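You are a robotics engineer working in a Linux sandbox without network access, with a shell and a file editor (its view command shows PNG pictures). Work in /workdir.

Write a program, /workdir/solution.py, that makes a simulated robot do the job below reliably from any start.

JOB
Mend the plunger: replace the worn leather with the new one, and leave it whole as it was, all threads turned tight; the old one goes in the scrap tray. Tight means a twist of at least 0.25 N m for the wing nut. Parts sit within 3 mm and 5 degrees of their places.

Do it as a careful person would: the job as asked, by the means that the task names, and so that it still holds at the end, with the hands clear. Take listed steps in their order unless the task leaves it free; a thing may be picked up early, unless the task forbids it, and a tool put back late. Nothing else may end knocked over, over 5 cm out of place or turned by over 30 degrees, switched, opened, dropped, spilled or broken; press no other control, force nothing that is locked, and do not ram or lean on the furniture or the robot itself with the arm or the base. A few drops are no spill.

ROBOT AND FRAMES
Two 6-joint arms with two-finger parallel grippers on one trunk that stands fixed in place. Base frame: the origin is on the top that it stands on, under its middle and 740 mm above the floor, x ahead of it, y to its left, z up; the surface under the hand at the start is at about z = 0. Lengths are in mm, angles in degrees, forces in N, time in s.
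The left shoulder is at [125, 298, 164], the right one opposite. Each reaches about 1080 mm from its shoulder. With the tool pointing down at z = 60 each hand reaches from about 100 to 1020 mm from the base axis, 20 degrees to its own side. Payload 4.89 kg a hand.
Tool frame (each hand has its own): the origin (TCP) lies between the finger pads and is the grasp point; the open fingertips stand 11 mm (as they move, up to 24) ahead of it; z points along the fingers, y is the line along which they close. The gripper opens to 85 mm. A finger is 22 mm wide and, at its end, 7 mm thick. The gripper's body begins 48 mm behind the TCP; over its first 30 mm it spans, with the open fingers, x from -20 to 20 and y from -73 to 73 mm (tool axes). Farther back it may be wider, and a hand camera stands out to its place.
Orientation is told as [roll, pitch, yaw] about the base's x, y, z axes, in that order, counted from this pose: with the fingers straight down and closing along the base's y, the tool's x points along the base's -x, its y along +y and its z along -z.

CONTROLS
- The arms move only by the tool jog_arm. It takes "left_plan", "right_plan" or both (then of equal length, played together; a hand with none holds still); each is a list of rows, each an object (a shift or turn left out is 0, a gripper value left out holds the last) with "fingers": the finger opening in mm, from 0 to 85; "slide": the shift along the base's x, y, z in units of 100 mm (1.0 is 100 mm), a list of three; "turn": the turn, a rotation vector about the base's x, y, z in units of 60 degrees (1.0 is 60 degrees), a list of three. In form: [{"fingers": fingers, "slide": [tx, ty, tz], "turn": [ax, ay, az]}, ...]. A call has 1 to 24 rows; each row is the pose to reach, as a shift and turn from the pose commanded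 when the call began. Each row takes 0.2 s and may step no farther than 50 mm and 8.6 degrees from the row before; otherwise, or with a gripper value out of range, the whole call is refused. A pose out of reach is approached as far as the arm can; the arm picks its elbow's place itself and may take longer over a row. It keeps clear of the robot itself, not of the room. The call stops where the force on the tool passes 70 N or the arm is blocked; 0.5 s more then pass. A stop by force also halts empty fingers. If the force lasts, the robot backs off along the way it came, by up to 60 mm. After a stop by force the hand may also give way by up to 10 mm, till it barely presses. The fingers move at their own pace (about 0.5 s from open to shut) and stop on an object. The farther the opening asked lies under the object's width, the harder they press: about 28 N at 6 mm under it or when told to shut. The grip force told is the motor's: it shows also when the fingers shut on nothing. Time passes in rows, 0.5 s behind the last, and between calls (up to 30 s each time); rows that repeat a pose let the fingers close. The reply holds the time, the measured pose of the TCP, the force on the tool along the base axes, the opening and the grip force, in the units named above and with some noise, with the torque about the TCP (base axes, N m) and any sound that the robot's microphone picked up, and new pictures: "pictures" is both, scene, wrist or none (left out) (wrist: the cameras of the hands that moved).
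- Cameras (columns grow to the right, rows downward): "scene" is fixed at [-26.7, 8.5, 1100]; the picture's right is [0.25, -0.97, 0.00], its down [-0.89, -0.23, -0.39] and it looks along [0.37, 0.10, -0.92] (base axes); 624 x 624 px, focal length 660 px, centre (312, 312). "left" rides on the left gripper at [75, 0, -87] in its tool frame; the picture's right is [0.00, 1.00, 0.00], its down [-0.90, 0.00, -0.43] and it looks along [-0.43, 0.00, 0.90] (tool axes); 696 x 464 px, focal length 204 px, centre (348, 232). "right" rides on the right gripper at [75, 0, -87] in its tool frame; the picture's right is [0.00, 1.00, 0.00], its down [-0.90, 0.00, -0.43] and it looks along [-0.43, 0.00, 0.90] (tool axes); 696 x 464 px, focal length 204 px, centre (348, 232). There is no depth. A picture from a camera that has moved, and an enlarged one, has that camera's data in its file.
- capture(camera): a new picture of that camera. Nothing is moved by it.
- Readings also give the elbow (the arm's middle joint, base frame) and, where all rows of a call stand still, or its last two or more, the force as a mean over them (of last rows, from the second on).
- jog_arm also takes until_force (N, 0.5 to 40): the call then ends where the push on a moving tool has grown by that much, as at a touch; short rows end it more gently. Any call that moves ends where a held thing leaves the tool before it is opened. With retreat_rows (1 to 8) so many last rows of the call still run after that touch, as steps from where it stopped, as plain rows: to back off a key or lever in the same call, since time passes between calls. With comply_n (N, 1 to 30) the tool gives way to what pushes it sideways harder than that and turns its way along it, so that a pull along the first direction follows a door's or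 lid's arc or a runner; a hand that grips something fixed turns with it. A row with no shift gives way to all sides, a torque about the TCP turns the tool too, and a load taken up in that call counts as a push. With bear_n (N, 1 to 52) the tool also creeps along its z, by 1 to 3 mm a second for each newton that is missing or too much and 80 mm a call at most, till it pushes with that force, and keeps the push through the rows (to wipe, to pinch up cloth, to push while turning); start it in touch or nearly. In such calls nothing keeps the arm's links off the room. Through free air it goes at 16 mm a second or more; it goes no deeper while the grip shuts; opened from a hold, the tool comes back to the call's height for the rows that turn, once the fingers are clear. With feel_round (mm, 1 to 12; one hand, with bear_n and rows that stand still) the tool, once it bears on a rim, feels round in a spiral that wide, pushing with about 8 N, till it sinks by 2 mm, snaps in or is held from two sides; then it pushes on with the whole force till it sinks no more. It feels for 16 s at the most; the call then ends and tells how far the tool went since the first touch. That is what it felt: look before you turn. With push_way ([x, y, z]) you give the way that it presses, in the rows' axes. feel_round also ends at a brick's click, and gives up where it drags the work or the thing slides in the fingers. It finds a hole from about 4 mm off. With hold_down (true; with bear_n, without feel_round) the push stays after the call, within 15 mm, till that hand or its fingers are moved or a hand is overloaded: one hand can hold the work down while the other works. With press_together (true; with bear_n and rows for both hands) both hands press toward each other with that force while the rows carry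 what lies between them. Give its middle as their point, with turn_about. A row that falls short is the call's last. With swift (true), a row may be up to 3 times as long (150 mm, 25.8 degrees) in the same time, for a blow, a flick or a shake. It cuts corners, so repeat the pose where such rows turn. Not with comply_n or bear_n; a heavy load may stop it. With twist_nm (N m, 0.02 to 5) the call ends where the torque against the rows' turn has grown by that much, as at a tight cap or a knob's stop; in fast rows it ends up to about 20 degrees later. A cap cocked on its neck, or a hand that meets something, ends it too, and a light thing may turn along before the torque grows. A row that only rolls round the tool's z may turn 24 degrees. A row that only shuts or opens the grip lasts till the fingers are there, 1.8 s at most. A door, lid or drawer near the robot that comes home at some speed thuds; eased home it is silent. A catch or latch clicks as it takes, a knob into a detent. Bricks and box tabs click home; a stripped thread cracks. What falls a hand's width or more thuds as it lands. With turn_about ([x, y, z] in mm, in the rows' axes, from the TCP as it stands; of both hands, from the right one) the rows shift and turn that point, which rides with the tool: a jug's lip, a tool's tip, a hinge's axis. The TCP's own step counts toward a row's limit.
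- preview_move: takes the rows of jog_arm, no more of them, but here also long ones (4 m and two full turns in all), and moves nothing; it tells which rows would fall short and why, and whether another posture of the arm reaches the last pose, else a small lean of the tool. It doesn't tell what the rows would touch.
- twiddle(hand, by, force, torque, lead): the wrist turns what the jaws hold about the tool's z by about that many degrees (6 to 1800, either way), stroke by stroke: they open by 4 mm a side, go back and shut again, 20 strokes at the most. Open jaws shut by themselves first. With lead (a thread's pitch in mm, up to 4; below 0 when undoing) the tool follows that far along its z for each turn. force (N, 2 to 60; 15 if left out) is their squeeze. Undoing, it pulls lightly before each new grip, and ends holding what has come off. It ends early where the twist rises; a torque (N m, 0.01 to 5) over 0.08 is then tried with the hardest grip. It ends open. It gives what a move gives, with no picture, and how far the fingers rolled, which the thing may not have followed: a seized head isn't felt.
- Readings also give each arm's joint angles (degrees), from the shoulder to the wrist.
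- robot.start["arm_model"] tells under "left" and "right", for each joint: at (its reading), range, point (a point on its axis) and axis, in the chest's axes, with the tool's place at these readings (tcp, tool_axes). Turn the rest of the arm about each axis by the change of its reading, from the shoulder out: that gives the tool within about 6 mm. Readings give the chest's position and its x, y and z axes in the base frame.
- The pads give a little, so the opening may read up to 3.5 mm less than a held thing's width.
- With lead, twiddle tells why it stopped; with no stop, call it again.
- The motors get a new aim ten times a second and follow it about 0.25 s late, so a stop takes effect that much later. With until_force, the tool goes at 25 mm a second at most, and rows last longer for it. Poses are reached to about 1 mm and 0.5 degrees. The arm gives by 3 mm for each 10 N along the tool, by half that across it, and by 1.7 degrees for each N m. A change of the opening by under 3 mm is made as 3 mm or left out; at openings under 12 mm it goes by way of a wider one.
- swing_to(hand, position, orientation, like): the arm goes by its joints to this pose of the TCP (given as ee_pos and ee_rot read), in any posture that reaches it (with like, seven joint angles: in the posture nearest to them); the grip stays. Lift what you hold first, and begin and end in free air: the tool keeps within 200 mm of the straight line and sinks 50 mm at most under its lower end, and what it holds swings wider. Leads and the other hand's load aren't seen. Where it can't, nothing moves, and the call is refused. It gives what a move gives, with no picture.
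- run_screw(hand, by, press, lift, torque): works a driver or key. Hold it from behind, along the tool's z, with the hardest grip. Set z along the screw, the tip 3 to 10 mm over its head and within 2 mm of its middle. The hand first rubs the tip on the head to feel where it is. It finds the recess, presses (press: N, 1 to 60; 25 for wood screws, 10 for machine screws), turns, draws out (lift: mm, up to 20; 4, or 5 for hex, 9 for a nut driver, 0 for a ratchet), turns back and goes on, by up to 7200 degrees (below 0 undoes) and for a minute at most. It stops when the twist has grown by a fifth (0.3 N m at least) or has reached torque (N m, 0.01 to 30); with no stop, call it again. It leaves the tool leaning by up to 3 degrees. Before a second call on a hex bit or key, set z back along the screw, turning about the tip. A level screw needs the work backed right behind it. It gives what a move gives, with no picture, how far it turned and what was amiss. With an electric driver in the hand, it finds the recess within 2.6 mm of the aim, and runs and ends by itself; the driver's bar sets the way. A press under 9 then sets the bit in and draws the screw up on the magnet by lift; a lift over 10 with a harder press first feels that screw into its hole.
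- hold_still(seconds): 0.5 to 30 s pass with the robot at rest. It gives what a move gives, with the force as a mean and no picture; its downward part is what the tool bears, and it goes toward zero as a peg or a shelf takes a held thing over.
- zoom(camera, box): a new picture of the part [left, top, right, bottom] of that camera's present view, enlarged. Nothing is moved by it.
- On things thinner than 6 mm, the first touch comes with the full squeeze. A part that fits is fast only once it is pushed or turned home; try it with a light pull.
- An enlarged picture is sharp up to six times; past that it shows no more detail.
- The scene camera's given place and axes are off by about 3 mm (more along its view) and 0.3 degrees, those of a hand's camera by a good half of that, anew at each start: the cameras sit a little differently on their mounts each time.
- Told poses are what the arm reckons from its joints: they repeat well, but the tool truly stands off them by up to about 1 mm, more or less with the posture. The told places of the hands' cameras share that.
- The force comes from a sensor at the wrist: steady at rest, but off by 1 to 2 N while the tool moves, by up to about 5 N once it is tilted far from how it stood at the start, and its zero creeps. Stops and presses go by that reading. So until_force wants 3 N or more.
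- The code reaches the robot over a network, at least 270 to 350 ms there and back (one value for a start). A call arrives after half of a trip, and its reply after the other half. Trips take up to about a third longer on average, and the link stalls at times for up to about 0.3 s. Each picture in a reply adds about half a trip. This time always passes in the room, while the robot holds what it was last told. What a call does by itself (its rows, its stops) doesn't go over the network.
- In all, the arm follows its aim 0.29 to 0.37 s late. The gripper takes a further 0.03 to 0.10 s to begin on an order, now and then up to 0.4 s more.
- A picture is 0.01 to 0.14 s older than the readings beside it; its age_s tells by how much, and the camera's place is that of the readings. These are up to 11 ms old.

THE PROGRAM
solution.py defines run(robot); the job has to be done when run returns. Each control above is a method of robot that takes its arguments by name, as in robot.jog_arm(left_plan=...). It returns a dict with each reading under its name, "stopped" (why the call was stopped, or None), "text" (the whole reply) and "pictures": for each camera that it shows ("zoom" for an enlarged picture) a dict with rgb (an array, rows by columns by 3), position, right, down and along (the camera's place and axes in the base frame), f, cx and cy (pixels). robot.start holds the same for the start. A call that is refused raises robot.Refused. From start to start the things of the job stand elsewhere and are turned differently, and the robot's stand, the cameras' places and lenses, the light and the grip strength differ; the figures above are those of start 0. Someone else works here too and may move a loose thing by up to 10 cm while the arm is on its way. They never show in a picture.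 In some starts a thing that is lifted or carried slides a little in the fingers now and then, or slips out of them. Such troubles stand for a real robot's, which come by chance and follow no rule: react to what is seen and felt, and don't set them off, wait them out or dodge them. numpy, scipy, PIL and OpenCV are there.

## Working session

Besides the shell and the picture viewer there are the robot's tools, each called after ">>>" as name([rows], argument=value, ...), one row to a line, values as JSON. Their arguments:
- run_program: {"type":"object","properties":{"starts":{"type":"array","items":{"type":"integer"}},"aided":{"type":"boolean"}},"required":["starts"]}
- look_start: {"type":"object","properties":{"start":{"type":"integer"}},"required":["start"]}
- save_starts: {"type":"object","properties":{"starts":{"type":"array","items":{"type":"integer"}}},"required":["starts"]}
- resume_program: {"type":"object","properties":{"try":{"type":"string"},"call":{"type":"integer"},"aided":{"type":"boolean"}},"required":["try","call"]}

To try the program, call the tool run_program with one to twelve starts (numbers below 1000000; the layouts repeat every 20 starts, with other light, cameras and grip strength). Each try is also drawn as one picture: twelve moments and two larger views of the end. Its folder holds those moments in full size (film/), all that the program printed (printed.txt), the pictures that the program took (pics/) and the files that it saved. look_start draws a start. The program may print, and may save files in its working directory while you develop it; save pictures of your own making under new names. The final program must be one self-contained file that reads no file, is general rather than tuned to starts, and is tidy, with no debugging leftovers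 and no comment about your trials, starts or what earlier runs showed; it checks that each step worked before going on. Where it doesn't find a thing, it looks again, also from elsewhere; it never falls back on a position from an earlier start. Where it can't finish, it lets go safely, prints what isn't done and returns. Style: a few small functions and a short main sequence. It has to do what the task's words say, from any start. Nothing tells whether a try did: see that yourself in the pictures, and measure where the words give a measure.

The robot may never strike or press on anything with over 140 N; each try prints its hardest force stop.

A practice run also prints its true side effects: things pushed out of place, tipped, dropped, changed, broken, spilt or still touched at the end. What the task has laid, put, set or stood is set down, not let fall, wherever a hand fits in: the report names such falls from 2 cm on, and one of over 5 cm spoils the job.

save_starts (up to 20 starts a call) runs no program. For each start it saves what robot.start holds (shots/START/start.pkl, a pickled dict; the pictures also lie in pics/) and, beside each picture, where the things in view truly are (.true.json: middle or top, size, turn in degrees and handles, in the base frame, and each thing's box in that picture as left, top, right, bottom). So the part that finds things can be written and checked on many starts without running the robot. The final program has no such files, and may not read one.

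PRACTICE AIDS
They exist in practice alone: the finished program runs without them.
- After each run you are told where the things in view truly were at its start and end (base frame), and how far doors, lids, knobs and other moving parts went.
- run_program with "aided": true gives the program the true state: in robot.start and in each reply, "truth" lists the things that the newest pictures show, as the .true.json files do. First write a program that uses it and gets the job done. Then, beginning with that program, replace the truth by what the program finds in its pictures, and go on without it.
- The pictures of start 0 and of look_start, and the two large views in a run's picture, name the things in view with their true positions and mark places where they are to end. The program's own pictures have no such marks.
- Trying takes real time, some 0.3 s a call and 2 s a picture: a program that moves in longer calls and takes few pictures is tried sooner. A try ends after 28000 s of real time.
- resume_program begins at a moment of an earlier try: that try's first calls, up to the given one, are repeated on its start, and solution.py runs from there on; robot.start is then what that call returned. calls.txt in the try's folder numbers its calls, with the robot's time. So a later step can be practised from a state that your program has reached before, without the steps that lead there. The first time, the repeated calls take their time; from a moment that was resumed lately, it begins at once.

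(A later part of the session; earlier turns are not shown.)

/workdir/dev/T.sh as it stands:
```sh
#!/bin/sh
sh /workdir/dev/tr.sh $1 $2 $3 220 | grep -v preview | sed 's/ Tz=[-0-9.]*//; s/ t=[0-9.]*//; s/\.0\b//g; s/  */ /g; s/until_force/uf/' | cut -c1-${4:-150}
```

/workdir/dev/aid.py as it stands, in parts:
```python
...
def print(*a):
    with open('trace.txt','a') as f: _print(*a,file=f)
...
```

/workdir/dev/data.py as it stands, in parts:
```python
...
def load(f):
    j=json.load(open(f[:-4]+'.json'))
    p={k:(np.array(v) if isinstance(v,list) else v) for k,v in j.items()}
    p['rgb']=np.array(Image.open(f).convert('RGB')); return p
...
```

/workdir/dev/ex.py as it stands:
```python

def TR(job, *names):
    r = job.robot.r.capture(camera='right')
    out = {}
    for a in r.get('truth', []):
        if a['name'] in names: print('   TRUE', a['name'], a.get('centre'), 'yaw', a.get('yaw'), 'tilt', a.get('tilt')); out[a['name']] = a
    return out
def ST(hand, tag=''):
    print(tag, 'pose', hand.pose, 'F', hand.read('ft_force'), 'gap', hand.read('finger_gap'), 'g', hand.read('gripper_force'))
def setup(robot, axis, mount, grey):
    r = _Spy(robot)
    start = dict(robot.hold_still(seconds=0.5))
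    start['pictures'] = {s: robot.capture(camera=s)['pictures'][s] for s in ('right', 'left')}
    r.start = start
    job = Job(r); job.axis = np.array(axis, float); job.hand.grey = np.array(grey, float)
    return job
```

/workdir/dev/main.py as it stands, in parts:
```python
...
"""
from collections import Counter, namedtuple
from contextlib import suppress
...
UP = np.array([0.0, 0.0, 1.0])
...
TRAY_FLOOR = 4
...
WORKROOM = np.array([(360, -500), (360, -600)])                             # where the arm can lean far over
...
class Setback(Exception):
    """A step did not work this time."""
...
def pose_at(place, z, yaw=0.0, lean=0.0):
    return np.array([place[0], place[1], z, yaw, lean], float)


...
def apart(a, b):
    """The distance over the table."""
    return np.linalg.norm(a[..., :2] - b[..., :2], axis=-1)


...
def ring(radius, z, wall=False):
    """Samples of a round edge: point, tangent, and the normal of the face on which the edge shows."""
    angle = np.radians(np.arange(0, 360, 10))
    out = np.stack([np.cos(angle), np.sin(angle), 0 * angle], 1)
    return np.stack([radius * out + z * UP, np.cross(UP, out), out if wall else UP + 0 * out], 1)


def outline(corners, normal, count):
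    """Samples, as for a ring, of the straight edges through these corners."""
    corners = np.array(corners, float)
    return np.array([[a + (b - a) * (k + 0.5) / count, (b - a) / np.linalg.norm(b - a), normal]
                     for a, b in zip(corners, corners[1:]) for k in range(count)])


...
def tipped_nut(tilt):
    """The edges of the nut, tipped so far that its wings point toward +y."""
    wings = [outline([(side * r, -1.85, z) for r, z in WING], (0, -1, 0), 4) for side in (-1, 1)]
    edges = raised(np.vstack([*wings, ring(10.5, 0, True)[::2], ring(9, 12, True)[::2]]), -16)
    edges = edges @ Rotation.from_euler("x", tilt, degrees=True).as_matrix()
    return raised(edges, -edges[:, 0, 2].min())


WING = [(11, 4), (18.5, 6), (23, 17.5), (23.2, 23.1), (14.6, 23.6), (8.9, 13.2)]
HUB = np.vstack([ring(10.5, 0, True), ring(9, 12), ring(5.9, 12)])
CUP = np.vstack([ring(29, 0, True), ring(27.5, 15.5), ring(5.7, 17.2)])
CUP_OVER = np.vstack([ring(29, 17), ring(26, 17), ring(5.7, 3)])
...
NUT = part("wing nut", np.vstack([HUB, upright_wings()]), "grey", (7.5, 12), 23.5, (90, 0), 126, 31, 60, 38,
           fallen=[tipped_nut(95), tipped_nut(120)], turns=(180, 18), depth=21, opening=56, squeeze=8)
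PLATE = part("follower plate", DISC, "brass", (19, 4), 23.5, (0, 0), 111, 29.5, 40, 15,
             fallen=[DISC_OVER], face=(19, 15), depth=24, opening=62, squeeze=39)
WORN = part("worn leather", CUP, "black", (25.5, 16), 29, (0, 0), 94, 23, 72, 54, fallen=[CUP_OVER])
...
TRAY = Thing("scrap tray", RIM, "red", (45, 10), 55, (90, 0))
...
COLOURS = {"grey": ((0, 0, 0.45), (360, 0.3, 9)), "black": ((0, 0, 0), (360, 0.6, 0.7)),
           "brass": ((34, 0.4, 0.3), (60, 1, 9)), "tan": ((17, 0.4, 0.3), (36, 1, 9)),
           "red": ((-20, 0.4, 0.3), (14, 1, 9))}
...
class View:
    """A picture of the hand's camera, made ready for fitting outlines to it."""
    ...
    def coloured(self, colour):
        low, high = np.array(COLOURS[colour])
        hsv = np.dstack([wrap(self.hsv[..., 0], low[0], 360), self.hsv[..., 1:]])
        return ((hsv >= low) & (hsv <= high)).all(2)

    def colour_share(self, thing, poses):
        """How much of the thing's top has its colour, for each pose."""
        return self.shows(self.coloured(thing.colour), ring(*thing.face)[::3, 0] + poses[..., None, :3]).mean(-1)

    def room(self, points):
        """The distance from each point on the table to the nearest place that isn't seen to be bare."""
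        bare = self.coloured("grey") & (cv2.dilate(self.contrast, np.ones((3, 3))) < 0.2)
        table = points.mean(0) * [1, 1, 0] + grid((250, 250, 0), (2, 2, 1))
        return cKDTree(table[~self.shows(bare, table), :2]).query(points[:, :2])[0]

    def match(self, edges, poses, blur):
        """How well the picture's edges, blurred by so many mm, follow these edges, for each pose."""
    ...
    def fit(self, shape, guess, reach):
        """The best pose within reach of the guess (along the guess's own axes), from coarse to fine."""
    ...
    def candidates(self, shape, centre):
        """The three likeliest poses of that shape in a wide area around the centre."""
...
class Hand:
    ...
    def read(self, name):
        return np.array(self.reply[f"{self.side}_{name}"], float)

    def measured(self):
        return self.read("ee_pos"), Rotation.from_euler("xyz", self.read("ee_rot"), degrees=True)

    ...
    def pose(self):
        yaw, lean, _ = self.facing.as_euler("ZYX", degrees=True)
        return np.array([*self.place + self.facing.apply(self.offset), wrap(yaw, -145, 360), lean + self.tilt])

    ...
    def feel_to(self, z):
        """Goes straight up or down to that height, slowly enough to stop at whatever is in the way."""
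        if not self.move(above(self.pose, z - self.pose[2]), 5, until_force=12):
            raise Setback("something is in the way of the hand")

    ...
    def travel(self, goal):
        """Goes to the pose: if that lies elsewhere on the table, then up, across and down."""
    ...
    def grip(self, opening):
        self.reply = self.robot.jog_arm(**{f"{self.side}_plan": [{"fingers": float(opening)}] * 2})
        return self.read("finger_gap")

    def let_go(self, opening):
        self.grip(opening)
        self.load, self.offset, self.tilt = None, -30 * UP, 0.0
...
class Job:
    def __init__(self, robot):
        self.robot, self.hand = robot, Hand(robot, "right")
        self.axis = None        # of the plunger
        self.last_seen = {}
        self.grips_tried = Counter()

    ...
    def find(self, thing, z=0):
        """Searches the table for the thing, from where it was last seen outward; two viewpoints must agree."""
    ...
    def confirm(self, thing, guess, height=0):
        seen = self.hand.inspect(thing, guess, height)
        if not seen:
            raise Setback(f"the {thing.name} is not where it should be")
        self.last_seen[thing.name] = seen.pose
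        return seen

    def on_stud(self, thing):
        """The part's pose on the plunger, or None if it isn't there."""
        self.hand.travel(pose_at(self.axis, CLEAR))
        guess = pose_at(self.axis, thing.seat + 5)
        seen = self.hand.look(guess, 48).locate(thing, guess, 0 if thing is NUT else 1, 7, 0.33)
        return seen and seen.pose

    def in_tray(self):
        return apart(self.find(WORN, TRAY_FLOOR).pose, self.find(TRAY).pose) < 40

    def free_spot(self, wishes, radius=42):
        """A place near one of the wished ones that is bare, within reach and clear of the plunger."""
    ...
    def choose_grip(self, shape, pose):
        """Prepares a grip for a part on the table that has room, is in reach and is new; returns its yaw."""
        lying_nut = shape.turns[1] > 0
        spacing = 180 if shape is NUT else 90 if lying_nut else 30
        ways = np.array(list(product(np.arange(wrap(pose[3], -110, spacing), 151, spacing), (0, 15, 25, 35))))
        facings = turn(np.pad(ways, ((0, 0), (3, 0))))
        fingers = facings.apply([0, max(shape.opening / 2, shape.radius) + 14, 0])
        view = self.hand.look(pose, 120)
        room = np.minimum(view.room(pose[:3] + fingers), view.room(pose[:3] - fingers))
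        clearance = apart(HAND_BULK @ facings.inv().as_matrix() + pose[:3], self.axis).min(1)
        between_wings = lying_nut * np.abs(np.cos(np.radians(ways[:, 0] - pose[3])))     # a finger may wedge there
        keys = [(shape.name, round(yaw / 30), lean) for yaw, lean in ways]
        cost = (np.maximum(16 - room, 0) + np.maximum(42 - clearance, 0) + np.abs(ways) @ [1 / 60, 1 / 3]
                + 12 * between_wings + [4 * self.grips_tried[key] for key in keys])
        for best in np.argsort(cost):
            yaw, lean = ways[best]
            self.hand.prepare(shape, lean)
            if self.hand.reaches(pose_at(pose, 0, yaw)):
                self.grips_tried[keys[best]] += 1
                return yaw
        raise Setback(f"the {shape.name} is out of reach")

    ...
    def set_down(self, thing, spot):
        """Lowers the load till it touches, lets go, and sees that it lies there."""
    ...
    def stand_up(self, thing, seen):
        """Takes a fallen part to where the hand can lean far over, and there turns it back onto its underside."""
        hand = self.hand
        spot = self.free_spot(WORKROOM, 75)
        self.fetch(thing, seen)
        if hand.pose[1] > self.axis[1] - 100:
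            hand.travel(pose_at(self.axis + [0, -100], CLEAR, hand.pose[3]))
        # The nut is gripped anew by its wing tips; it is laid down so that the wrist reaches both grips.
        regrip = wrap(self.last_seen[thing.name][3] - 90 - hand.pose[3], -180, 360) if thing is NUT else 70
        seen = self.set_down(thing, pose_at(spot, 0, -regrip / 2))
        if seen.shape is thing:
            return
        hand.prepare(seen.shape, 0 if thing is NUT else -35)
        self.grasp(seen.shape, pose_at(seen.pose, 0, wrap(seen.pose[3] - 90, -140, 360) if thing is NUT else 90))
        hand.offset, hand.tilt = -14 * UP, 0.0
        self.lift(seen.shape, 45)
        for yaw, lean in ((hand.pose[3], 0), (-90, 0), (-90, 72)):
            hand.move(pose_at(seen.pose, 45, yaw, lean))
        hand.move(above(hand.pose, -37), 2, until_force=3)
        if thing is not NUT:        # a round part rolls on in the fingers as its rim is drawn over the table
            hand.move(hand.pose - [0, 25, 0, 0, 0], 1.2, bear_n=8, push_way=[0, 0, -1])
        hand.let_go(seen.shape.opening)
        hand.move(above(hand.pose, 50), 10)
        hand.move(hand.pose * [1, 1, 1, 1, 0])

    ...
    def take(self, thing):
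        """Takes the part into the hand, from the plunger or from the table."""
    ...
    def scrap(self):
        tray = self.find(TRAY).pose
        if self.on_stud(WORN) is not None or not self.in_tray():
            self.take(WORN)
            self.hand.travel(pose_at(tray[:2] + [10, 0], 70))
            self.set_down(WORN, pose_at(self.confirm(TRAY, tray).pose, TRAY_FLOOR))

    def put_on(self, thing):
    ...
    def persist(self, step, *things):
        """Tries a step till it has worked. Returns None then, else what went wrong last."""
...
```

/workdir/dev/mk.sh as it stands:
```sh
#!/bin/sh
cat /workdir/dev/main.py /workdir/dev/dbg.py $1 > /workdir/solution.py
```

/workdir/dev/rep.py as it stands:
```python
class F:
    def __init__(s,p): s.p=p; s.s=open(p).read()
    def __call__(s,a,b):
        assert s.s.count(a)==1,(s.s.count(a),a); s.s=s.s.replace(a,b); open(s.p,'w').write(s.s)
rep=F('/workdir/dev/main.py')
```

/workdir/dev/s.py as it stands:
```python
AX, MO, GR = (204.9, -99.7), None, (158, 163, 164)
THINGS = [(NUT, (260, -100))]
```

```bash
cd /workdir; for t in runs/03[25]*/trace.txt runs/04*/trace.txt; do awk '/STEP scrap/{f=1} /STEP put_on new/{f=0} f' $t | grep -B1 -m1 "'f': \(54\|48\)" | sed 's/ t=[0-9.]*//; s/ Tz=[-0-9.]*//; s/n=[0-9]* //; s/{.until_force.: 10}//; s/ r=[^ ]*//' | cut -c1-130 | tr '\n' '|'; echo; done
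```

```text
168  p=[254.3,49.5,116.3] F=[0.1,-0.4,0.9] gap=72.4 g=0.1|169 {'f': 48.0} p=[254.3,49.4,116.4] F=[-0.2,-0.3,1.2] gap=58.1 g=23.5|
162  p=[205.3,0.6,117.2] F=[-0.1,-0.6,0.4] gap=72.0 g=0.1|163 {'f': 48.0} p=[205.3,0.6,117.4] F=[-0.5,-0.2,0.8] gap=58.0 g=37.6|
160  p=[305.4,0.3,116.3] F=[0.2,-0.8,-0.1] gap=72.0 g=0.1|161 {'f': 48.0} p=[305.4,0.3,116.5] F=[0.0,-0.5,0.6] gap=58.0 g=31.6|
150  p=[155.0,-0.9,116.2] F=[-1.1,0.1,0.2] gap=72.0 g=0.0|151 {'f': 48.0} p=[155.0,-0.9,116.3] F=[-1.2,-0.1,0.9] gap=58.4 g=24.1|
151  p=[305.5,-100.1,116.9] F=[-0.3,-0.7,0.1] gap=72.1 g=0.1|152 {'f': 48.0} p=[305.5,-100.1,117.2] F=[0.2,-0.7,1.3] gap=58.1 g=25.1|
164  p=[255.2,-99.2,117.0] F=[0.7,-1.0,0.1] gap=72.0 g=0.0|165 {'f': 48.0} p=[255.2,-99.3,117.1] F=[0.5,-1.0,0.0] gap=58.0 g=39.2|
157  p=[255.0,-0.5,116.1] F=[-0.2,0.0,0.4] gap=72.0 g=0.0|158 {'f': 48.0} p=[255.0,-0.5,116.3] F=[-0.4,0.0,0.6] gap=58.5 g=30.3|
147  p=[204.9,1.1,116.9] F=[0.3,0.9,-0.1] gap=72.4 g=0.0|148 {'f': 48.0} p=[204.9,1.0,117.0] F=[0.6,-0.9,-0.3] gap=58.4 g=27.5|
153  p=[255.5,-50.6,116.8] F=[0.2,-0.2,0.3] gap=72.0 g=0.0|154 {'f': 48.0} p=[255.5,-50.6,116.8] F=[0.2,-0.1,0.8] gap=58.0 g=30.2|
176  p=[204.8,-100.1,116.5] F=[0.4,0.2,0.1] gap=72.0 g=0.2|177 {'f': 48.0} p=[204.8,-100.0,116.6] F=[0.2,0.2,0.4] gap=58.1 g=39.0|
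157  p=[255.2,49.3,116.7] F=[0.5,-0.5,0.4] gap=72.3 g=0.1|158 {'f': 54.0} p=[255.1,49.3,116.8] F=[0.5,-0.1,0.8] gap=58.5 g=10.5|
183  p=[304.4,-49.3,116.2] F=[-0.2,-0.1,-0.7] gap=72.7 g=0.1|184 {'f': 54.0} p=[304.5,-49.3,116.2] F=[-0.3,-0.1,-0.7] gap=57.6 g=9.8|
161  p=[205.4,-0.7,116.4] F=[-0.3,0.0,-0.1] gap=72.1 g=0.1|162 {'f': 54.0} p=[205.4,-0.7,116.6] F=[-0.2,0.1,1.0] gap=58.0 g=10.7|
170  p=[304.3,-100.0,116.9] F=[0.1,0.2,0.5] gap=72.4 g=0.0|171 {'f': 54.0} p=[304.3,-100.0,116.9] F=[-0.4,-0.3,0.5] gap=58.0 g=10.8|
188  p=[304.7,-149.8,116.0] F=[0.4,0.9,0.1] gap=72.0 g=0.1|189 {'f': 54.0} p=[304.7,-149.8,116.1] F=[0.7,0.7,0.2] gap=58.0 g=10.3|
168  p=[204.9,-100.6,115.9] F=[0.2,0.2,-0.3] gap=72.0 g=0.0|169 {'f': 54.0} p=[205.0,-100.6,116.0] F=[0.5,0.4,-0.1] gap=58.0 g=10.0|
163  p=[205.4,-99.4,116.1] F=[-0.3,-0.7,0.2] gap=72.0 g=0.0|164 {'f': 54.0} p=[205.4,-99.4,116.1] F=[-0.4,-0.4,0.9] gap=58.2 g=21.1|
178  p=[305.5,-101.4,116.9] F=[0.0,-1.6,0.3] gap=72.0 g=0.0|179 {'f': 54.0} p=[305.5,-101.3,117.1] F=[0.5,-2.2,0.6] gap=58.3 g=13.7|
154  p=[255.3,48.7,116.6] F=[0.7,-0.7,0.6] gap=72.3 g=0.1|155 {'f': 54.0} p=[255.2,48.7,116.6] F=[0.3,-0.8,-0.1] gap=57.9 g=11.1|
199  p=[304.6,-49.5,116.3] F=[-0.2,0.1,0.2] gap=72.7 g=0.0|200 {'f': 54.0} p=[304.6,-49.5,116.3] F=[-0.3,0.4,0.3] gap=57.6 g=9.1|
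161  p=[254.8,48.9,116.6] F=[0.0,-0.3,0.1] gap=71.9 g=0.0|162 {'f': 54.0} p=[254.7,48.9,116.7] F=[0.1,-0.1,0.2] gap=58.0 g=16.0|
217  p=[255.7,-100.0,116.7] F=[-0.5,0.1,0.5] gap=72.0 g=0.0|218 {'f': 54.0} p=[255.6,-100.0,116.8] F=[-0.6,0.5,0.6] gap=57.9 g=18.0|
179  p=[255.4,48.6,115.6] F=[-0.2,0.0,-0.2] gap=72.0 g=0.1|180 {'f': 54.0} p=[255.4,48.5,115.8] F=[0.4,-0.1,-0.5] gap=58.4 g=16.3|
164  p=[305.4,-101.0,116.5] F=[-0.6,-0.1,0.5] gap=72.0 g=0.0|165 {'f': 54.0} p=[305.3,-101.0,116.6] F=[-0.5,-0.4,0.6] gap=58.0 g=13.5|
151  p=[305.1,-0.4,116.4] F=[-0.1,0.0,0.4] gap=72.5 g=0.1|152 {'f': 54.0} p=[305.1,-0.4,116.5] F=[-0.3,-0.1,0.5] gap=58.0 g=11.8|
161  p=[154.9,-0.4,116.5] F=[-0.5,0.3,0.8] gap=72.5 g=0.0|162 {'f': 54.0} p=[155.2,-1.5,116.2] F=[-0.6,17.9,0.2] gap=58.0 g=12.7 stops so far: 1, the hardest at 93 N stopped in row 2 (righ|
```

```bash
cd /workdir; grep -m1 "^162 " runs/041_start73/trace.txt; cat > solution.py <<'E'
import numpy as np
def run(robot):
    rng=np.random.default_rng(0)
    def J(rows,**k): return robot.jog_arm(right_plan=rows,**k)
    home=np.array(robot.start['right_ee_pos']); home[:2]=(154.9,-0.4)
    r=robot.start
    for dz in (0,3,-2):
        out=[]
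        for k in range(24):
            goal=home+[rng.uniform(-1,1),rng.uniform(-1.5,1.5),dz] if k else home+[0,0,dz]
            if k or dz:
                r=J([{'fingers':72.0}]*2)
                rot=-np.array(r['right_ee_rot'])/60
                r=J([{'slide':((goal-r['right_ee_pos'])/100).tolist(),'turn':rot.tolist()}]*2)
            r=J([{'fingers':54.0}]*4)
            s=r['stopped'] or ''
            out.append(f"{goal[1]:.1f}:{r['right_ft_force'][1]:.0f}/{r['right_ft_force'][2]:.0f}"+(' SPIKE '+s.split('limit at')[1][:6] if 'limit at' in s else ''))
        print(dz,' '.join(out))
        print([(a['centre'],a['tilt']) for a in robot.capture(camera='right').get('truth',[]) if 'worn' in a['name']])
E
```

```text
162 t=359.6 n=2 {'f': 54.0} p=[155.2,-1.5,116.2] r=[-0.7,-0.1,0.3] F=[-0.6,17.9,0.2] Tz=-0.06 gap=58.0 g=12.7 stops so far: 1, the hardest at 93 N stopped in row 2 (right hand): the force on the tool passed its limit at 93 N (the reading
```

>>> resume_program(try="041_start73", call=161, aided=true)

```text
start 73: the program ran to its end; ended at 725 s after 217 calls; force stops 1, the hardest at 93 N; side effects: wp cup old is still touched; picture: runs/042_start73/film.png
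truly, at the start (base frame, mm): new leather middle [144.0, -223.0, 9.0], turned 84.0 degrees; follower plate middle [155.0, 0.0, 119.0], turned -90.0 degrees; wing nut middle [155.0, 0.0, 138.0], turned -90.0 degrees; worn leather middle [155.0, 0.0, 103.0], turned -90.0 degrees; scrap top [135.0, 240.0, 4.0], turned -90.0 degrees; leaflet middle [419.0, 124.0, 133.0], turned -71.0 degrees; grease tin middle [590.0, -480.0, 25.0], turned -90.0 degrees
truly, at the end (base frame, mm): 
0 -0.4:18/0 SPIKE  93 N  -1.1:15/1 -1.9:19/0 0.8:13/2 0.3:12/0 0.9:6/1 -1.9:10/0 -1.8:12/0 -1.4:13/0 -0.3:12/-0 -0.6:12/1 -1.5:13/2 0.0:11/-0 -0.7:11/1 1.0:6/2 0.1:2/2 -0.7:-1/-0 0.3:-1/0 -1.0:0/2 0.8:0/0 -0.8:-1/0 -0.9:-0/2 -0.9:-0/0 0.8:-0/0
[]
3 -0.4:0/2 -0.0:0/3 0.6:-0/3 -1.2:-0/-0 -1.7:4/0 -1.4:-1/2 0.5:-0/0 -1.7:3/0 -1.3:3/2 -0.2:-1/-0 0.1:-0/0 0.9:-0/0 -1.6:0/0 0.9:0/0 1.0:-0/0 -0.6:0/-0 1.1:-0/1 -0.5:-0/-0 -0.4:0/0 0.5:-0/0 0.3:-1/0 0.9:-1/0 0.3:0/0 1.0:-1/-0
[]
-2 -0.4:0/0 0.7:-1/0 1.0:0/-0 1.0:-0/0 0.6:-0/1 -1.2:0/0 0.9:-1/0 -0.3:0/0 0.9:0/0 0.3:-0/0 -1.8:1/0 -1.9:4/-0 -0.4:-0/0 -1.7:-0/0 -1.7:4/0 -0.6:0/0 -0.2:-0/0 -1.2:-0/-0 -1.2:-0/0 -1.0:-0/0 -0.2:-1/-0 -0.2:-0/0 -0.7:-0/0 -0.0:0/1
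[]
```

```bash
cd /workdir; cat > dev/g.sh <<'E'
#!/bin/sh
cat > /workdir/solution.py <<EE
import numpy as np
def run(robot):
    def J(rows,**k):
        r=robot.jog_arm(right_plan=rows,**k); s=r['stopped'] or ''
        print(r['right_ee_pos'][1:],r['right_ft_force'],r['right_finger_gap'],r['right_gripper_force'],s.split('limit at')[1][:6] if 'limit at' in s else '',end=' | ')
    F=lambda f,n=2: J([{'fingers':float(f)}]*n)
    S=lambda x,y,z: J([{'slide':[x/100,y/100,z/100]}]*2)
    $1
EE
E
chmod +x dev/g.sh; dev/g.sh "F(64);F(61);F(58);F(55);F(55,5)"
```

```text
(no output)
```

>>> resume_program(try="041_start73", call=161)

```text
start 73: the program ran to its end; ended at 365 s after 5 calls; force stops 0; side effects: wp cup old is still touched; picture: runs/043_start73/film.png
truly, at the start (base frame, mm): new leather middle [144.0, -223.0, 9.0], turned 84.0 degrees; follower plate middle [155.0, 0.0, 119.0], turned -90.0 degrees; wing nut middle [155.0, 0.0, 138.0], turned -90.0 degrees; worn leather middle [155.0, 0.0, 103.0], turned -90.0 degrees; scrap top [135.0, 240.0, 4.0], turned -90.0 degrees; leaflet middle [419.0, 124.0, 133.0], turned -71.0 degrees; grease tin middle [590.0, -480.0, 25.0], turned -90.0 degrees
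truly, at the end (base frame, mm): 
[-0.6, 116.9] [-0.3, 0.5, 0.7] 64.5 0.0  | [-0.6, 116.9] [-0.6, 0.4, 0.8] 61.2 0.1  | [-0.6, 116.8] [-0.1, 0.3, 0.2] 58.5 0.1  | [-0.6, 117.0] [-0.5, 0.3, 1.4] 58.0 10.9  | [-0.6, 117.0] [-0.2, 0.2, 1.5] 58.0 11.0  |
```

```bash
cd /workdir; dev/g.sh "S(0,0,2.5);F(54);F(54,5)"
```

```text
(no output)
```

>>> resume_program(try="041_start73", call=161)

```text
start 73: the program ran to its end; ended at 362 s after 3 calls; force stops 0; side effects: wp cup old is still touched; picture: runs/044_start73/film.png
truly, at the start (base frame, mm): new leather middle [144.0, -223.0, 9.0], turned 84.0 degrees; follower plate middle [155.0, 0.0, 119.0], turned -90.0 degrees; wing nut middle [155.0, 0.0, 138.0], turned -90.0 degrees; worn leather middle [155.0, 0.0, 103.0], turned -90.0 degrees; scrap top [135.0, 240.0, 4.0], turned -90.0 degrees; leaflet middle [419.0, 124.0, 133.0], turned -71.0 degrees; grease tin middle [590.0, -480.0, 25.0], turned -90.0 degrees
truly, at the end (base frame, mm): 
[-0.4, 118.8] [-0.2, 0.1, 0.3] 72.5 0.0  | [-0.4, 118.9] [0.0, 0.2, 0.6] 58.0 14.5  | [-0.5, 119.1] [0.1, -0.3, 1.0] 57.5 10.0  |
```

```bash
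cd /workdir; dev/g.sh "S(0,-1,0);F(54);F(54,5)"
```

```text
(no output)
```

>>> resume_program(try="041_start73", call=161)

```text
start 73: the program ran to its end; ended at 363 s after 3 calls; force stops 0; side effects: wp cup old is still touched; picture: runs/045_start73/film.png
truly, at the start (base frame, mm): new leather middle [144.0, -223.0, 9.0], turned 84.0 degrees; follower plate middle [155.0, 0.0, 119.0], turned -90.0 degrees; wing nut middle [155.0, 0.0, 138.0], turned -90.0 degrees; worn leather middle [155.0, 0.0, 103.0], turned -90.0 degrees; scrap top [135.0, 240.0, 4.0], turned -90.0 degrees; leaflet middle [419.0, 124.0, 133.0], turned -71.0 degrees; grease tin middle [590.0, -480.0, 25.0], turned -90.0 degrees
truly, at the end (base frame, mm): 
[-1.4, 116.8] [-0.2, 0.3, 0.5] 72.5 0.0  | [-1.3, 116.9] [0.2, 0.3, 0.8] 58.8 17.4  | [-1.3, 116.9] [0.0, 0.4, 0.3] 58.8 18.3  |
```

```bash
cd /workdir; cat > dev/e9.py <<'E'
import numpy as np
def run(robot):
    rng=np.random.default_rng(1)
    def J(rows,**k): return robot.jog_arm(right_plan=rows,**k)
    home=np.array(robot.start['right_ee_pos']); home[:2]=(154.9,-0.4)
    for name,steps,n in (('step',(64,61,58,55),40),('direct54',(54,),90),('direct48',(48,),90)):
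        out=[]
        for k in range(n):
            goal=home+[rng.uniform(-1,1),rng.uniform(-1,1),rng.uniform(-.7,.7)]
            r=J([{'fingers':72.0}]*2)
            r=J([{'slide':((goal-r['right_ee_pos'])/100).tolist(),'turn':(-np.array(r['right_ee_rot'])/60).tolist()}]*2)
            for f in steps:
                r=J([{'fingers':float(f)}]*(4 if f==steps[-1] else 1))
                s=r['stopped'] or ''
                if 'limit at' in s: out.append(f"{k}:SPIKE"+s.split('limit at')[1][:6])
            if np.abs(r['right_ft_force']).max()>4: out.append(f"{k}:{np.abs(r['right_ft_force']).max():.0f}")
        print(name,' '.join(out))
E
cp dev/e9.py solution.py
```

```text
(no output)
```

>>> resume_program(try="041_start73", call=161)

```text
start 73: the program ran to its end; ended at 1620 s after 780 calls; force stops 5, the hardest at 186 N; side effects: wp cup old is still touched; picture: runs/046_start73/film.png
truly, at the start (base frame, mm): new leather middle [144.0, -223.0, 9.0], turned 84.0 degrees; follower plate middle [155.0, 0.0, 119.0], turned -90.0 degrees; wing nut middle [155.0, 0.0, 138.0], turned -90.0 degrees; worn leather middle [155.0, 0.0, 103.0], turned -90.0 degrees; scrap top [135.0, 240.0, 4.0], turned -90.0 degrees; leaflet middle [419.0, 124.0, 133.0], turned -71.0 degrees; grease tin middle [590.0, -480.0, 25.0], turned -90.0 degrees
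truly, at the end (base frame, mm): 
step 22:14 23:12 24:4
direct54 20:SPIKE 136 N 20:13 85:SPIKE 93 N  85:18 86:10 87:6
direct48 6:SPIKE 132 N 6:23 7:20 8:19 9:16 10:13 11:10 12:9 13:7
```

```bash
cd /workdir; cat > dev/e9.py <<'E'
import numpy as np
def run(robot):
    rng=np.random.default_rng(2)
    home=np.array(robot.start['right_ee_pos']); home[:2]=(154.9,-0.4)
    log=open('log.txt','w'); calm=True; n={}
    for k in range(720):
        dz=(-3,0,4,7)[k%4]
        d=np.array([rng.uniform(-1.5,1.5),rng.uniform(-1.5,1.5),dz+rng.uniform(-.7,.7)]); yaw=rng.uniform(-4,4)
        ev=''
        def J(tag,rows):
            nonlocal ev
            r=robot.jog_arm(right_plan=rows); s=r['stopped'] or ''
            if 'limit at' in s: ev+=f" {tag}-SPIKE"+s.split('limit at')[1][:4]
            return r
        r=J('open',[{'fingers':72.0}])
        r=J('move',[{'slide':((home+d-r['right_ee_pos'])/100).tolist(),'turn':((np.array([0,0,yaw])-r['right_ee_rot'])/60).tolist()}])
        r=J('close',[{'fingers':54.0}]*3)
        F=np.array(r['right_ft_force']); big=np.abs(F).max()>6
        print(k,*d.round(2),round(yaw,1),*F,r['right_finger_gap'],r['right_gripper_force'],ev,file=log,flush=True)
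        if calm: n[dz]=n.get(dz,0)+1
        if ev or big and calm: print(k,d.round(1),round(yaw,1),F,ev,'' if calm else '(not calm)')
        calm=not big and not ev
    print(n)
E
cp dev/e9.py solution.py
```

```text
(no output)
```

>>> resume_program(try="041_start73", call=161)

```text
start 73: the program ran to its end; ended at 3480 s after 2160 calls; force stops 5, the hardest at 188 N; side effects: wp cup old is still touched; picture: runs/047_start73/film.png
truly, at the start (base frame, mm): new leather middle [144.0, -223.0, 9.0], turned 84.0 degrees; follower plate middle [155.0, 0.0, 119.0], turned -90.0 degrees; wing nut middle [155.0, 0.0, 138.0], turned -90.0 degrees; worn leather middle [155.0, 0.0, 103.0], turned -90.0 degrees; scrap top [135.0, 240.0, 4.0], turned -90.0 degrees; leaflet middle [419.0, 124.0, 133.0], turned -71.0 degrees; grease tin middle [590.0, -480.0, 25.0], turned -90.0 degrees
truly, at the end (base frame, mm): 
71 [-1.2 -0.2  6.9] 1.7 [-1.1 -0.5 12.9]  
347 [-0.5  1.4  7.4] 4.0 [-1.3 -1.   0.7]  close-SPIKE 70  
391 [-0.2  0.3  6.9] -1.0 [-11.1 -10.9  41.1]  
486 [-0.4 -0.9  4. ] 0.2 [-2.  -0.6  2.2]  open-SPIKE 152 
591 [ 0.8 -1.5  7.7] 4.0 [-1.7 -9.9  7.2]  
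603 [-1.4  1.   7. ] 2.0 [  4.2 -16.4  10.9]  close-SPIKE 111 
674 [-1.4 -0.2  4.3] -2.5 [ -5.  -12.3   2.9]  close-SPIKE 175 
686 [0.5 0.8 4.5] -3.3 [-2.2 -1.  -0.2]  open-SPIKE 188 
{-3: 175, 0: 179, 4: 180, 7: 177}
```

```bash
cd /workdir; sed -i 's/default_rng(2)/default_rng(3)/; s/range(720)/range(1050)/; s/dz=(-3,0,4,7)\[k%4\]/dz=(-1.5,-3.5,-5.5)[k%3]/' dev/e9.py; cp dev/e9.py solution.py; python3 - <<'E'
import numpy as np
a=np.array([[float(x) for x in l.split()[:10]] for l in open('/workdir/runs/047_start73/log.txt')])
for j,dz in enumerate((-3,0,4,7)):
    b=a[j::4]; print(dz,'gap',b[:,8].mean().round(2),b[:,8].std().round(2),'grip',np.percentile(b[:,9],[0,10,50,90,100]),'Fz',np.percentile(b[:,7],[1,50,99]))
E
```

```text
-3 gap 57.82 0.46 grip [11.   11.8  14.15 15.21 18.  ] Fz [-0.4    0.6    3.042]
0 gap 57.67 0.42 grip [11.2  11.8  12.5  15.01 18.2 ] Fz [-0.5    0.1    1.421]
4 gap 57.51 0.36 grip [ 8.2 11.6 12.2 15.1 17.1] Fz [-0.9   -0.1    2.742]
7 gap 57.23 0.9 grip [ 0.  11.2 12.1 14.9 16.9] Fz [-0.9   0.   11.32]
```

>>> resume_program(try="041_start73", call=161)

```text
start 73: the program crashed; ended at 4759 s after 3035 calls; force stops 8, the hardest at 352 N; side effects: none; picture: runs/048_start73/film.png
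truly, at the start (base frame, mm): new leather middle [144.0, -223.0, 9.0], turned 84.0 degrees; follower plate middle [155.0, 0.0, 119.0], turned -90.0 degrees; wing nut middle [155.0, 0.0, 138.0], turned -90.0 degrees; worn leather middle [155.0, 0.0, 103.0], turned -90.0 degrees; scrap top [135.0, 240.0, 4.0], turned -90.0 degrees; leaflet middle [419.0, 124.0, 133.0], turned -71.0 degrees; grease tin middle [590.0, -480.0, 25.0], turned -90.0 degrees
truly, at the end (base frame, mm): 
72 [-0.3  0.  -1. ] 2.0 [-1.3 20.8 -3. ]  close-SPIKE 126 
320 [-1.4  0.6 -5.4] -3.3 [-9.1 12.6  1.1]  close-SPIKE 105 
465 [ 0.4  1.2 -1. ] 2.3 [  4.9 -19.8   0.6]  close-SPIKE 110 
508 [-0.8 -0.1 -3.1] 0.6 [-6.4 24.1 -2.2]  close-SPIKE 133 
695 [ 1.2 -0.5 -6.1] 2.8 [-2.8  2.5  0.9]  close-SPIKE 101 
744 [-1.2 -0.  -1.5] -0.7 [-6.6 17.3  2. ]  close-SPIKE 108 
760 [-0.7  1.  -3.1] 0.9 [-2.9 14.1  0.4]  
799 [ 1.2 -1.4 -4.2] 2.5 [-6.1  2.8  2.1]  
846 [-0.3  1.  -2.1] -2.6 [-13.1 -20.7  -4.4]  close-SPIKE 162 
1010 [ 0.2  0.7 -5. ] -0.0 [-4.  12.4  1.1]  close-SPIKE 352 
Traceback (most recent call last):
  File "solution.py", line 16, in run
    r=J('move',[{'slide':((home+d-r['right_ee_pos'])/100).tolist(),'turn':((np.array([0,0,yaw])-r['right_ee_rot'])/60).tolist()}])
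  File "solution.py", line 12, in J
    r=robot.jog_arm(right_plan=rows); s=r['stopped'] or ''
Refused: row 1 steps farther than a row can; nothing moved
```

```bash
cd /workdir; cp dev/main.py solution.py; cat > dev/t10.py <<'E'
import sys,json,glob,re,numpy as np
sys.path.insert(0,'/workdir/dev')
from main import *
from PIL import Image
np.set_printoptions(precision=1,suppress=True)
def pics(run): return sorted(glob.glob(f'/workdir/runs/{run}/pics/*zoom*.png'),key=lambda f:int(f.split('/')[-1].split('_')[0]))
def view(f,grey):
    j=json.load(open(f[:-3]+'json')); j['rgb']=np.array(Image.open(f).convert('RGB'))
    return View(j,np.array(j['position']),np.array(grey,float))
if __name__=='__main__':
    fs=pics('041_start73'); print(open(fs[0][:-3]+'json').read()[:400])
E
python3 dev/t10.py
```

```text
{"position": [231.0, -49.8, 427.5], "right": [0.0006, 1.0, 0.0007], "down": [0.9035, -0.0009, 0.4285], "along": [0.4285, 0.0003, -0.9035], "f": 338.2, "cx": 288.3, "cy": 384.5, "age_s": 0.036}
```

```bash
cd /workdir; grep -h "{'f':" runs/03[2-5]*/trace.txt runs/04[01]*/trace.txt | grep "stopped" | cut -c1-60,150-260 | head -5; cp dev/main.py dev/main_v3.py; python3 - <<'E'
import sys; sys.path.insert(0,'dev')
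from rep import *
rep('''"brass": ((34, 0.4, 0.3), (60, 1, 9))''','''"brass": ((34, 0.27, 0.3), (66, 1, 9))''')
rep('''CUP = np.vstack([ring(29, 0, True)''','''NUT_OVER = np.vstack([tipped_nut(180), ring(10.5, 23.6)[::2], ring(5.9, 23.6)[::2]])
CUP = np.vstack([ring(29, 0, True)''')
rep('''fallen=[tipped_nut(95), tipped_nut(120)], turns''','''fallen=[tipped_nut(95), tipped_nut(120), NUT_OVER], turns''')
E
cat > dev/t11.py <<'E'
from t10 import *
fs=pics('041_start73'); g=(168,175,183)
for i in (13,18,557,558,560,567):
    v=view(fs[i-1],g); guess=pose_at((191,-89),4 if i>=560 else 0)
    print(i,[(s.pose,round(float(s.score),2)) for s in (v.fit(sh,guess,(11.7,11.7,7*(i>=560),*sh.turns)) for sh in (NUT,NUT.fallen[2]))])
v=view(fs[555],g); print(v.candidates(NUT,pose_at((191,-89),0)), v.candidates(NUT.fallen[2],pose_at((191,-89),0)))
for i in (89,115,116):
    v=view(fs[i-1],g); s=v.fit(PLATE.fallen[0],pose_at((62,-109),0),(11,11,0,0,0)); print(i,s.score,v.colour_share(s.shape,s.pose))
# how the new shape scores on other sightings of the nut
import collections
for run in sorted(glob.glob('/workdir/runs/04[01]_*')):
    tr=open(run+'/trace.txt').read().split('\n'); fs=pics(run.split('/')[-1])
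    g=[l for l in tr if l.startswith('STEP lay_aside')][0].split('grey')[1].strip(' []').split(); g=[float(x) for x in g]
    best=collections.defaultdict(list)
    for l in tr:
        m=re.match(r'\d+ pic(\d+) SEE wing nut (\(fallen\) )?\[(.*?)\] s=([0-9.]+).* true \[(.*?)\] \S+ tilt (\d+)',l)
        if m:
            p=np.array(m[3].split(),float); t=np.array(m[5].split(','),float)
            if p[2]<20 and apart(p,t)<15: best[int(m[1])].append((float(m[4]),bool(m[2]),p,int(m[6])))
    out=[]
    for i in list(best)[:6]:
        sc,f,p,tilt=max(best[i],key=lambda b:b[0]); v=view(fs[i-1],g)
        s=v.fit(NUT.fallen[2],p*[1,1,1,0,0],(11,11,0,180,18)); out.append(f"t{tilt}:{sc:.2f}/{s.score:.2f}")
    print(run[-10:],*out)
E
cd dev; time python3 t11.py
```

```text
226 t=476.0 n=2 {'f': 54.0} p=[206.2,0.4,30.7] r=[0.1,25.0,6ng left the tool; the commanded pose is now the
484 t=942.2 n=2 {'f': 8.0} p=[205.4,48.9,26.9] r=[0.0,24.7,3ng left the tool; the commanded pose is now the
162 t=359.6 n=2 {'f': 54.0} p=[155.2,-1.5,116.2] r=[-0.7,-0.opped in row 2 (right hand): the force on the tool passed its limit at 93 N (the reading
13 [(array([194.7, -88.3,   0. ,   2.9,   0. ]), 0.4), (array([192.7, -86.5,   0. , 149.3,  -3.3]), 0.97)]
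18 [(array([194. , -87.6,   0. ,  -0.4,   0. ]), 0.54), (array([190.9, -84.9,   0. , -42. ,   9.8]), 0.91)]
557 [(array([193.9, -85.9,   0. ,  -0.2,   0. ]), 0.54), (array([193.8, -80. ,   0. , -89.9,  18.3]), 0.93)]
558 [(array([194.2, -87.8,   0. ,  -0.2,   0. ]), 0.54), (array([190.9, -84.9,   0. , -41.7,  10.1]), 0.92)]
560 [(array([196. , -87.3,  -1. ,  16. ,   0. ]), 0.28), (array([200. , -86.5,  -3.7, 185.7,  15.2]), 0.88)]
567 [(array([192.9, -87.1,   7.9,  -8.9,   0. ]), 0.33), (array([ 198. ,  -82.4,    0.7, -140.5,   18.6]), 0.95)]
[array([193.1, -84.7,   0. ,   0. ,   0. ]), array([347. ,  77.6,   0. ,   0. ,   0. ]), array([144. ,  62.7,   0. ,   0. ,   0. ])] [array([193.1, -86.9,   0. , -48. ,   0. ]), array([159. , -61.2,   0. , -12. ,   0. ]), array([214.5,  54.1,   0. , 108. ,   0. ])]
89 1.0195936626858182 1.0
115 1.0357172224256728 1.0
116 1.0287579430474176 1.0
40_start60 t0:0.72/0.39 t0:0.80/0.53 t0:0.84/0.50 t0:0.73/0.35 t120:0.29/0.38 t120:0.42/0.37
40_start61 t97:0.50/0.37 t97:0.71/0.37 t97:0.66/0.36 t97:0.70/0.40 t97:0.72/0.33 t97:0.67/0.33
40_start62 t0:0.69/0.49 t0:0.83/0.53 t0:0.83/0.51 t0:0.83/0.49 t0:0.79/0.37
40_start63 t0:0.74/0.39 t0:0.80/0.50 t0:0.90/0.52 t0:0.74/0.36 t97:0.64/0.40 t97:0.76/0.40
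40_start64 t0:0.72/0.52 t0:0.90/0.45 t0:0.80/0.49 t0:0.90/0.48 t0:0.73/0.39 t0:0.73/0.50
40_start65 t0:0.73/0.36 t0:0.72/0.55 t0:0.77/0.56 t0:0.72/0.34 t0:0.69/0.54 t0:0.78/0.58
40_start66 t120:0.71/0.38 t120:0.67/0.44 t97:0.73/0.33 t97:0.71/0.37 t97:0.69/0.39 t97:0.73/0.36
40_start67 t120:0.64/0.38 t120:0.71/0.40 t120:0.75/0.40 t120:0.71/0.42 t120:0.64/0.33 t97:0.62/0.31
41_start60 t0:0.73/0.42 t0:0.81/0.53 t0:0.84/0.47 t0:0.71/0.37
41_start61 t0:0.76/0.49 t0:0.82/0.51 t0:0.80/0.52 t0:0.82/0.53 t0:0.69/0.37
41_start68 t0:0.74/0.37 t0:0.80/0.51 t0:0.84/0.51 t0:0.75/0.38 t0:0.69/0.49 t0:0.85/0.50
41_start69 t97:0.67/0.39 t97:0.74/0.39 t97:0.73/0.37 t97:0.74/0.36 t97:0.67/0.32 t97:0.66/0.31
41_start70 t120:0.77/0.39 t120:0.69/0.42 t120:0.72/0.40 t120:0.69/0.45 t120:0.71/0.33 t120:0.73/0.31
41_start71 t0:0.74/0.35 t0:0.78/0.51 t0:0.78/0.51 t0:0.73/0.35 t0:0.80/0.49 t0:0.80/0.48
41_start72 t0:0.70/0.38 t0:0.72/0.50 t0:0.77/0.56 t0:0.73/0.39
41_start73
real	0m45.605s
user	0m46.704s
sys	0m0.772s
```

```bash
cd /workdir; python3 - <<'E'
import sys; sys.path.insert(0,'dev')
from rep import *
rep('''NUT_OVER = np.vstack([tipped_nut(180), ring(10.5, 23.6)[::2], ring(5.9, 23.6)[::2]])
''','')
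rep('''WING = [(11, 4)''','''def upturned_nut():
    """The edges of the nut as it stands on its wings."""
    wings = [outline([(side * r, 1.85 * face, 23.6 - z) for r, z in WING[:3]], UP, 5)
             for face, side in product((-1, 1), repeat=2)]
    return np.vstack([*wings, ring(10.5, 23.6)[::2], ring(5.9, 23.6)[::2]])


WING = [(11, 4)''')
rep('tipped_nut(120), NUT_OVER]','tipped_nut(120), upturned_nut()]')
rep('''        self.reply = self.robot.jog_arm(**{f"{self.side}_plan": [{"fingers": float(opening)}] * 2})
''','''        self.reply = self.robot.jog_arm(**{f"{self.side}_plan": [{"fingers": float(opening)}] * 2})
        if self.reply["stopped"]:
            self.place, self.facing = self.measured()
            raise Setback("something gave way or jammed between the fingers")
''')
rep('''        spot = self.free_spot(WORKROOM, 75)
        self.fetch''','''        spot = seen.pose if apart(seen.pose, WORKROOM).min() < 100 else self.free_spot(WORKROOM, 75)
        self.fetch''')
rep('''        tray = self.find(TRAY).pose
        if self.on_stud(WORN) is not None or not self.in_tray():
            self.take(WORN)
            self.hand.travel(pose_at(tray[:2] + [10, 0], 70))
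            self.set_down(WORN, pose_at(self.confirm(TRAY, tray).pose, TRAY_FLOOR))
''','''        """Sets the worn leather down in the tray. If it has fallen in, it stays only where no grip gets at it."""
        tray = self.find(TRAY).pose
        if sum(count for (name, *_), count in self.grips_tried.items() if name == WORN.name) > 5 and self.in_tray():
            return
        self.take(WORN)
        self.hand.travel(pose_at(tray[:2] + [10, 0], 70))
        self.set_down(WORN, pose_at(self.confirm(TRAY, tray).pose, TRAY_FLOOR))
''')
rep('''    def room(self, points):
        """The distance from each point on the table to the nearest place that isn't seen to be bare."""
        bare = self.coloured("grey") & (cv2''','''    def room(self, points, floors=("grey",)):
        """The distance from each point on the table to the nearest place that isn't seen to be bare floor."""
        bare = np.any([self.coloured(floor) for floor in floors], 0) & (cv2''')
rep('''        room = np.minimum(view.room(pose[:3] + fingers), view.room(pose[:3] - fingers))
''','''        room = np.minimum(*(view.room(pose[:3] + side * fingers, ("grey", TRAY.colour)) for side in (-1, 1)))
''')
E
cd dev; python3 t11.py | cut -c1-150; cd ..; grep -n "INJECTED worn" -B3 runs/041_start69/trace.txt runs/041_start60/trace.txt | cut -c1-120; grep "STEP scrap" runs/041_start69/trace.txt runs/041_start60/trace.txt; cat dev/e7.py
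```

```text
13 [(array([194.7, -88.3,   0. ,   2.9,   0. ]), 0.4), (array([194. , -85.1,   0. , -89.6,   5. ]), 0.86)]
18 [(array([194. , -87.6,   0. ,  -0.4,   0. ]), 0.54), (array([194.1, -81.4,   0. , -90.5,  15.4]), 0.81)]
557 [(array([193.9, -85.9,   0. ,  -0.2,   0. ]), 0.54), (array([193.9, -80.3,   0. , -90.2,  17.7]), 0.84)]
558 [(array([194.2, -87.8,   0. ,  -0.2,   0. ]), 0.54), (array([194.1, -84.9,   0. ,  89.9,  -6.8]), 0.85)]
560 [(array([196. , -87.3,  -1. ,  16. ,   0. ]), 0.28), (array([193. , -87.4,  -1.2, -90.5,  -0.5]), 0.78)]
567 [(array([192.9, -87.1,   7.9,  -8.9,   0. ]), 0.33), (array([192.6, -87. ,  -2.2, -90. ,   0.5]), 0.78)]
[array([193.1, -84.7,   0. ,   0. ,   0. ]), array([347. ,  77.6,   0. ,   0. ,   0. ]), array([144. ,  62.7,   0. ,   0. ,   0. ])] [array([193.1, -8
89 1.0195936626858182 1.0
115 1.0357172224256728 1.0
116 1.0287579430474176 1.0
40_start60 t0:0.72/0.26 t0:0.80/0.70 t0:0.84/0.63 t0:0.73/0.25 t120:0.29/0.29 t120:0.42/0.28
40_start61 t97:0.50/0.32 t97:0.71/0.35 t97:0.66/0.35 t97:0.70/0.37 t97:0.72/0.19 t97:0.67/0.20
40_start62 t0:0.69/0.53 t0:0.83/0.47 t0:0.83/0.52 t0:0.83/0.48 t0:0.79/0.24
40_start63 t0:0.74/0.28 t0:0.80/0.44 t0:0.90/0.45 t0:0.74/0.24 t97:0.64/0.31 t97:0.76/0.28
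40_start64 t0:0.72/0.44 t0:0.90/0.68 t0:0.80/0.69 t0:0.90/0.70 t0:0.73/0.25 t0:0.73/0.48
40_start65 t0:0.73/0.24 t0:0.72/0.66 t0:0.77/0.64 t0:0.72/0.25 t0:0.69/0.62 t0:0.78/0.44
40_start66 t120:0.71/0.36 t120:0.67/0.36 t97:0.73/0.32 t97:0.71/0.27 t97:0.69/0.29 t97:0.73/0.32
40_start67 t120:0.64/0.33 t120:0.71/0.44 t120:0.75/0.38 t120:0.71/0.37 t120:0.64/0.28 t97:0.62/0.24
41_start60 t0:0.73/0.25 t0:0.81/0.44 t0:0.84/0.60 t0:0.71/0.25
41_start61 t0:0.76/0.60 t0:0.82/0.65 t0:0.80/0.66 t0:0.82/0.66 t0:0.69/0.25
41_start68 t0:0.74/0.24 t0:0.80/0.69 t0:0.84/0.65 t0:0.75/0.24 t0:0.69/0.57 t0:0.85/0.66
41_start69 t97:0.67/0.27 t97:0.74/0.26 t97:0.73/0.26 t97:0.74/0.26 t97:0.67/0.24 t97:0.66/0.26
41_start70 t120:0.77/0.30 t120:0.69/0.30 t120:0.72/0.27 t120:0.69/0.30 t120:0.71/0.26 t120:0.73/0.27
41_start71 t0:0.74/0.26 t0:0.78/0.66 t0:0.78/0.66 t0:0.73/0.24 t0:0.80/0.49 t0:0.80/0.65
41_start72 t0:0.70/0.26 t0:0.72/0.48 t0:0.77/0.43 t0:0.73/0.27
41_start73
runs/041_start69/trace.txt-221-219 t=447.6 n=14 {'until_force': 12} p=[255.4,-100.0,181.1] r=[0.0,0.0,0.2] F=[-0.8,-0.4,
runs/041_start69/trace.txt-222-220 t=449.9 n=7  p=[245.5,140.2,180.8] r=[0.1,0.0,0.2] F=[-0.2,0.0,0.3] Tz=0.0 gap=57.9 g
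runs/041_start69/trace.txt-223-221 t=452.2 n=6  p=[245.9,139.7,110.6] r=[0.0,0.1,0.2] F=[0.1,-0.2,0.8] Tz=-0.01 gap=72.3
runs/041_start69/trace.txt:224:SETBACK INJECTED worn  at [ -9. 239.  88.]
--
runs/041_start60/trace.txt-161-157 t=349.0 n=7  p=[246.5,277.9,181.9] r=[0.0,0.1,0.2] F=[0.6,-0.9,0.7] Tz=0.02 gap=57.9 
runs/041_start60/trace.txt-162-158 t=350.4 n=2  p=[246.5,279.1,180.6] r=[0.0,0.1,-0.3] F=[0.1,-0.2,0.2] Tz=0.01 gap=57.9
runs/041_start60/trace.txt-163-159 t=352.7 n=7  p=[246.6,279.2,93.1] r=[-0.1,0.1,-0.3] F=[0.7,-1.0,0.7] Tz=0.02 gap=72.3
runs/041_start60/trace.txt:164:SETBACK INJECTED worn  at [ -8. 230.  70.]
runs/041_start69/trace.txt:STEP scrap axis [255.3 -99.6] mount [-75.9   0.1  86.6] grey [158. 162. 164.]
runs/041_start60/trace.txt:STEP scrap axis [254.9  49.1] mount [-74.1   0.3  86.9] grey [132. 134. 140.]
def run(robot):
    job = setup(robot, AX, MO, GR); hand = job.hand
    hand.grip(60); hand.feel_to(158)
    for thing, at in THINGS:
        job.last_seen[thing.name] = np.array(at, float)
        print(thing.name, job.persist(job.pick_up, thing)); TR(job, thing.name)
        hand.load and job.persist(job.set_down, thing, pose_at(job.axis + (0, -140), 0))
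```

```bash
cd /workdir; python3 - <<'E'
import sys; sys.path.insert(0,'dev')
from rep import *
rep('from collections import Counter, namedtuple','from collections import Counter, defaultdict, namedtuple')
rep('self.grips_tried = Counter()','self.grips_tried = defaultdict(Counter)')
rep('''        keys = [(shape.name, round(yaw / 30), lean) for yaw, lean in ways]
''','''        tried, keys = self.grips_tried[shape.name], [(round(yaw / 30), lean) for yaw, lean in ways]
''')
rep('[4 * self.grips_tried[key] for key in keys]','[4 * tried[key] for key in keys]')
rep('self.grips_tried[keys[best]] += 1','tried[keys[best]] += 1')
rep('if sum(count for (name, *_), count in self.grips_tried.items() if name == WORN.name) > 5 and self.in_tray():','if sum(self.grips_tried[WORN.name].values()) > 5 and self.in_tray():')
E
cat > dev/e10.py <<'E'
def run(robot):
    job = setup(robot, AX, None, GR); hand = job.hand
    hand.grip(72); hand.feel_to(158)
    job.last_seen[WORN.name] = job.last_seen[TRAY.name] = pose_at(job.axis + (-20, 240), 0)
    print(job.persist(job.scrap)); TR(job, WORN.name, TRAY.name)
E
echo "AX, GR = (254.9, 49.1), (132,134,140)" > dev/s.py; sh dev/mk.sh "dev/ex.py dev/s.py dev/e10.py"
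```

```text
(no output)
```

>>> resume_program(try="041_start60", call=159, aided=true)

```text
start 60: the program ran to its end; ended at 608 s after 148 calls; force stops 0; side effects: none; picture: runs/049_start60/film.png
truly, at the start (base frame, mm): new leather middle [378.0, -57.0, 9.0], turned -79.0 degrees; follower plate middle [255.0, 50.0, 119.0], turned -90.0 degrees; wing nut middle [255.0, 50.0, 138.0], turned -90.0 degrees; worn leather middle [255.0, 50.0, 103.0], turned -90.0 degrees; leaflet middle [591.0, -67.0, 133.0], turned -85.0 degrees
truly, at the end (base frame, mm): new leather middle [378.0, -57.0, 9.0], turned -79.0 degrees; follower plate middle [201.0, -118.0, 8.0], turned -90.0 degrees; wing nut middle [276.0, -90.0, 12.0], turned -91.0 degrees; worn leather middle [235.0, 299.0, 13.0], turned -63.0 degrees; scrap top [235.0, 297.0, 4.0], turned -90.0 degrees; scrap tray middle [235.0, 297.0, 14.0], turned -90.0 degrees
34 worn leather is not in fingers; 69 worn leather is not in fingers; 103 worn leather is not in fingers; None
   TRUE worn leather [235.0, 299.0, 13.0] yaw -63.0 tilt 0
   TRUE scrap tray [235.0, 297.0, 14.0] yaw -90.0 tilt 0
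```

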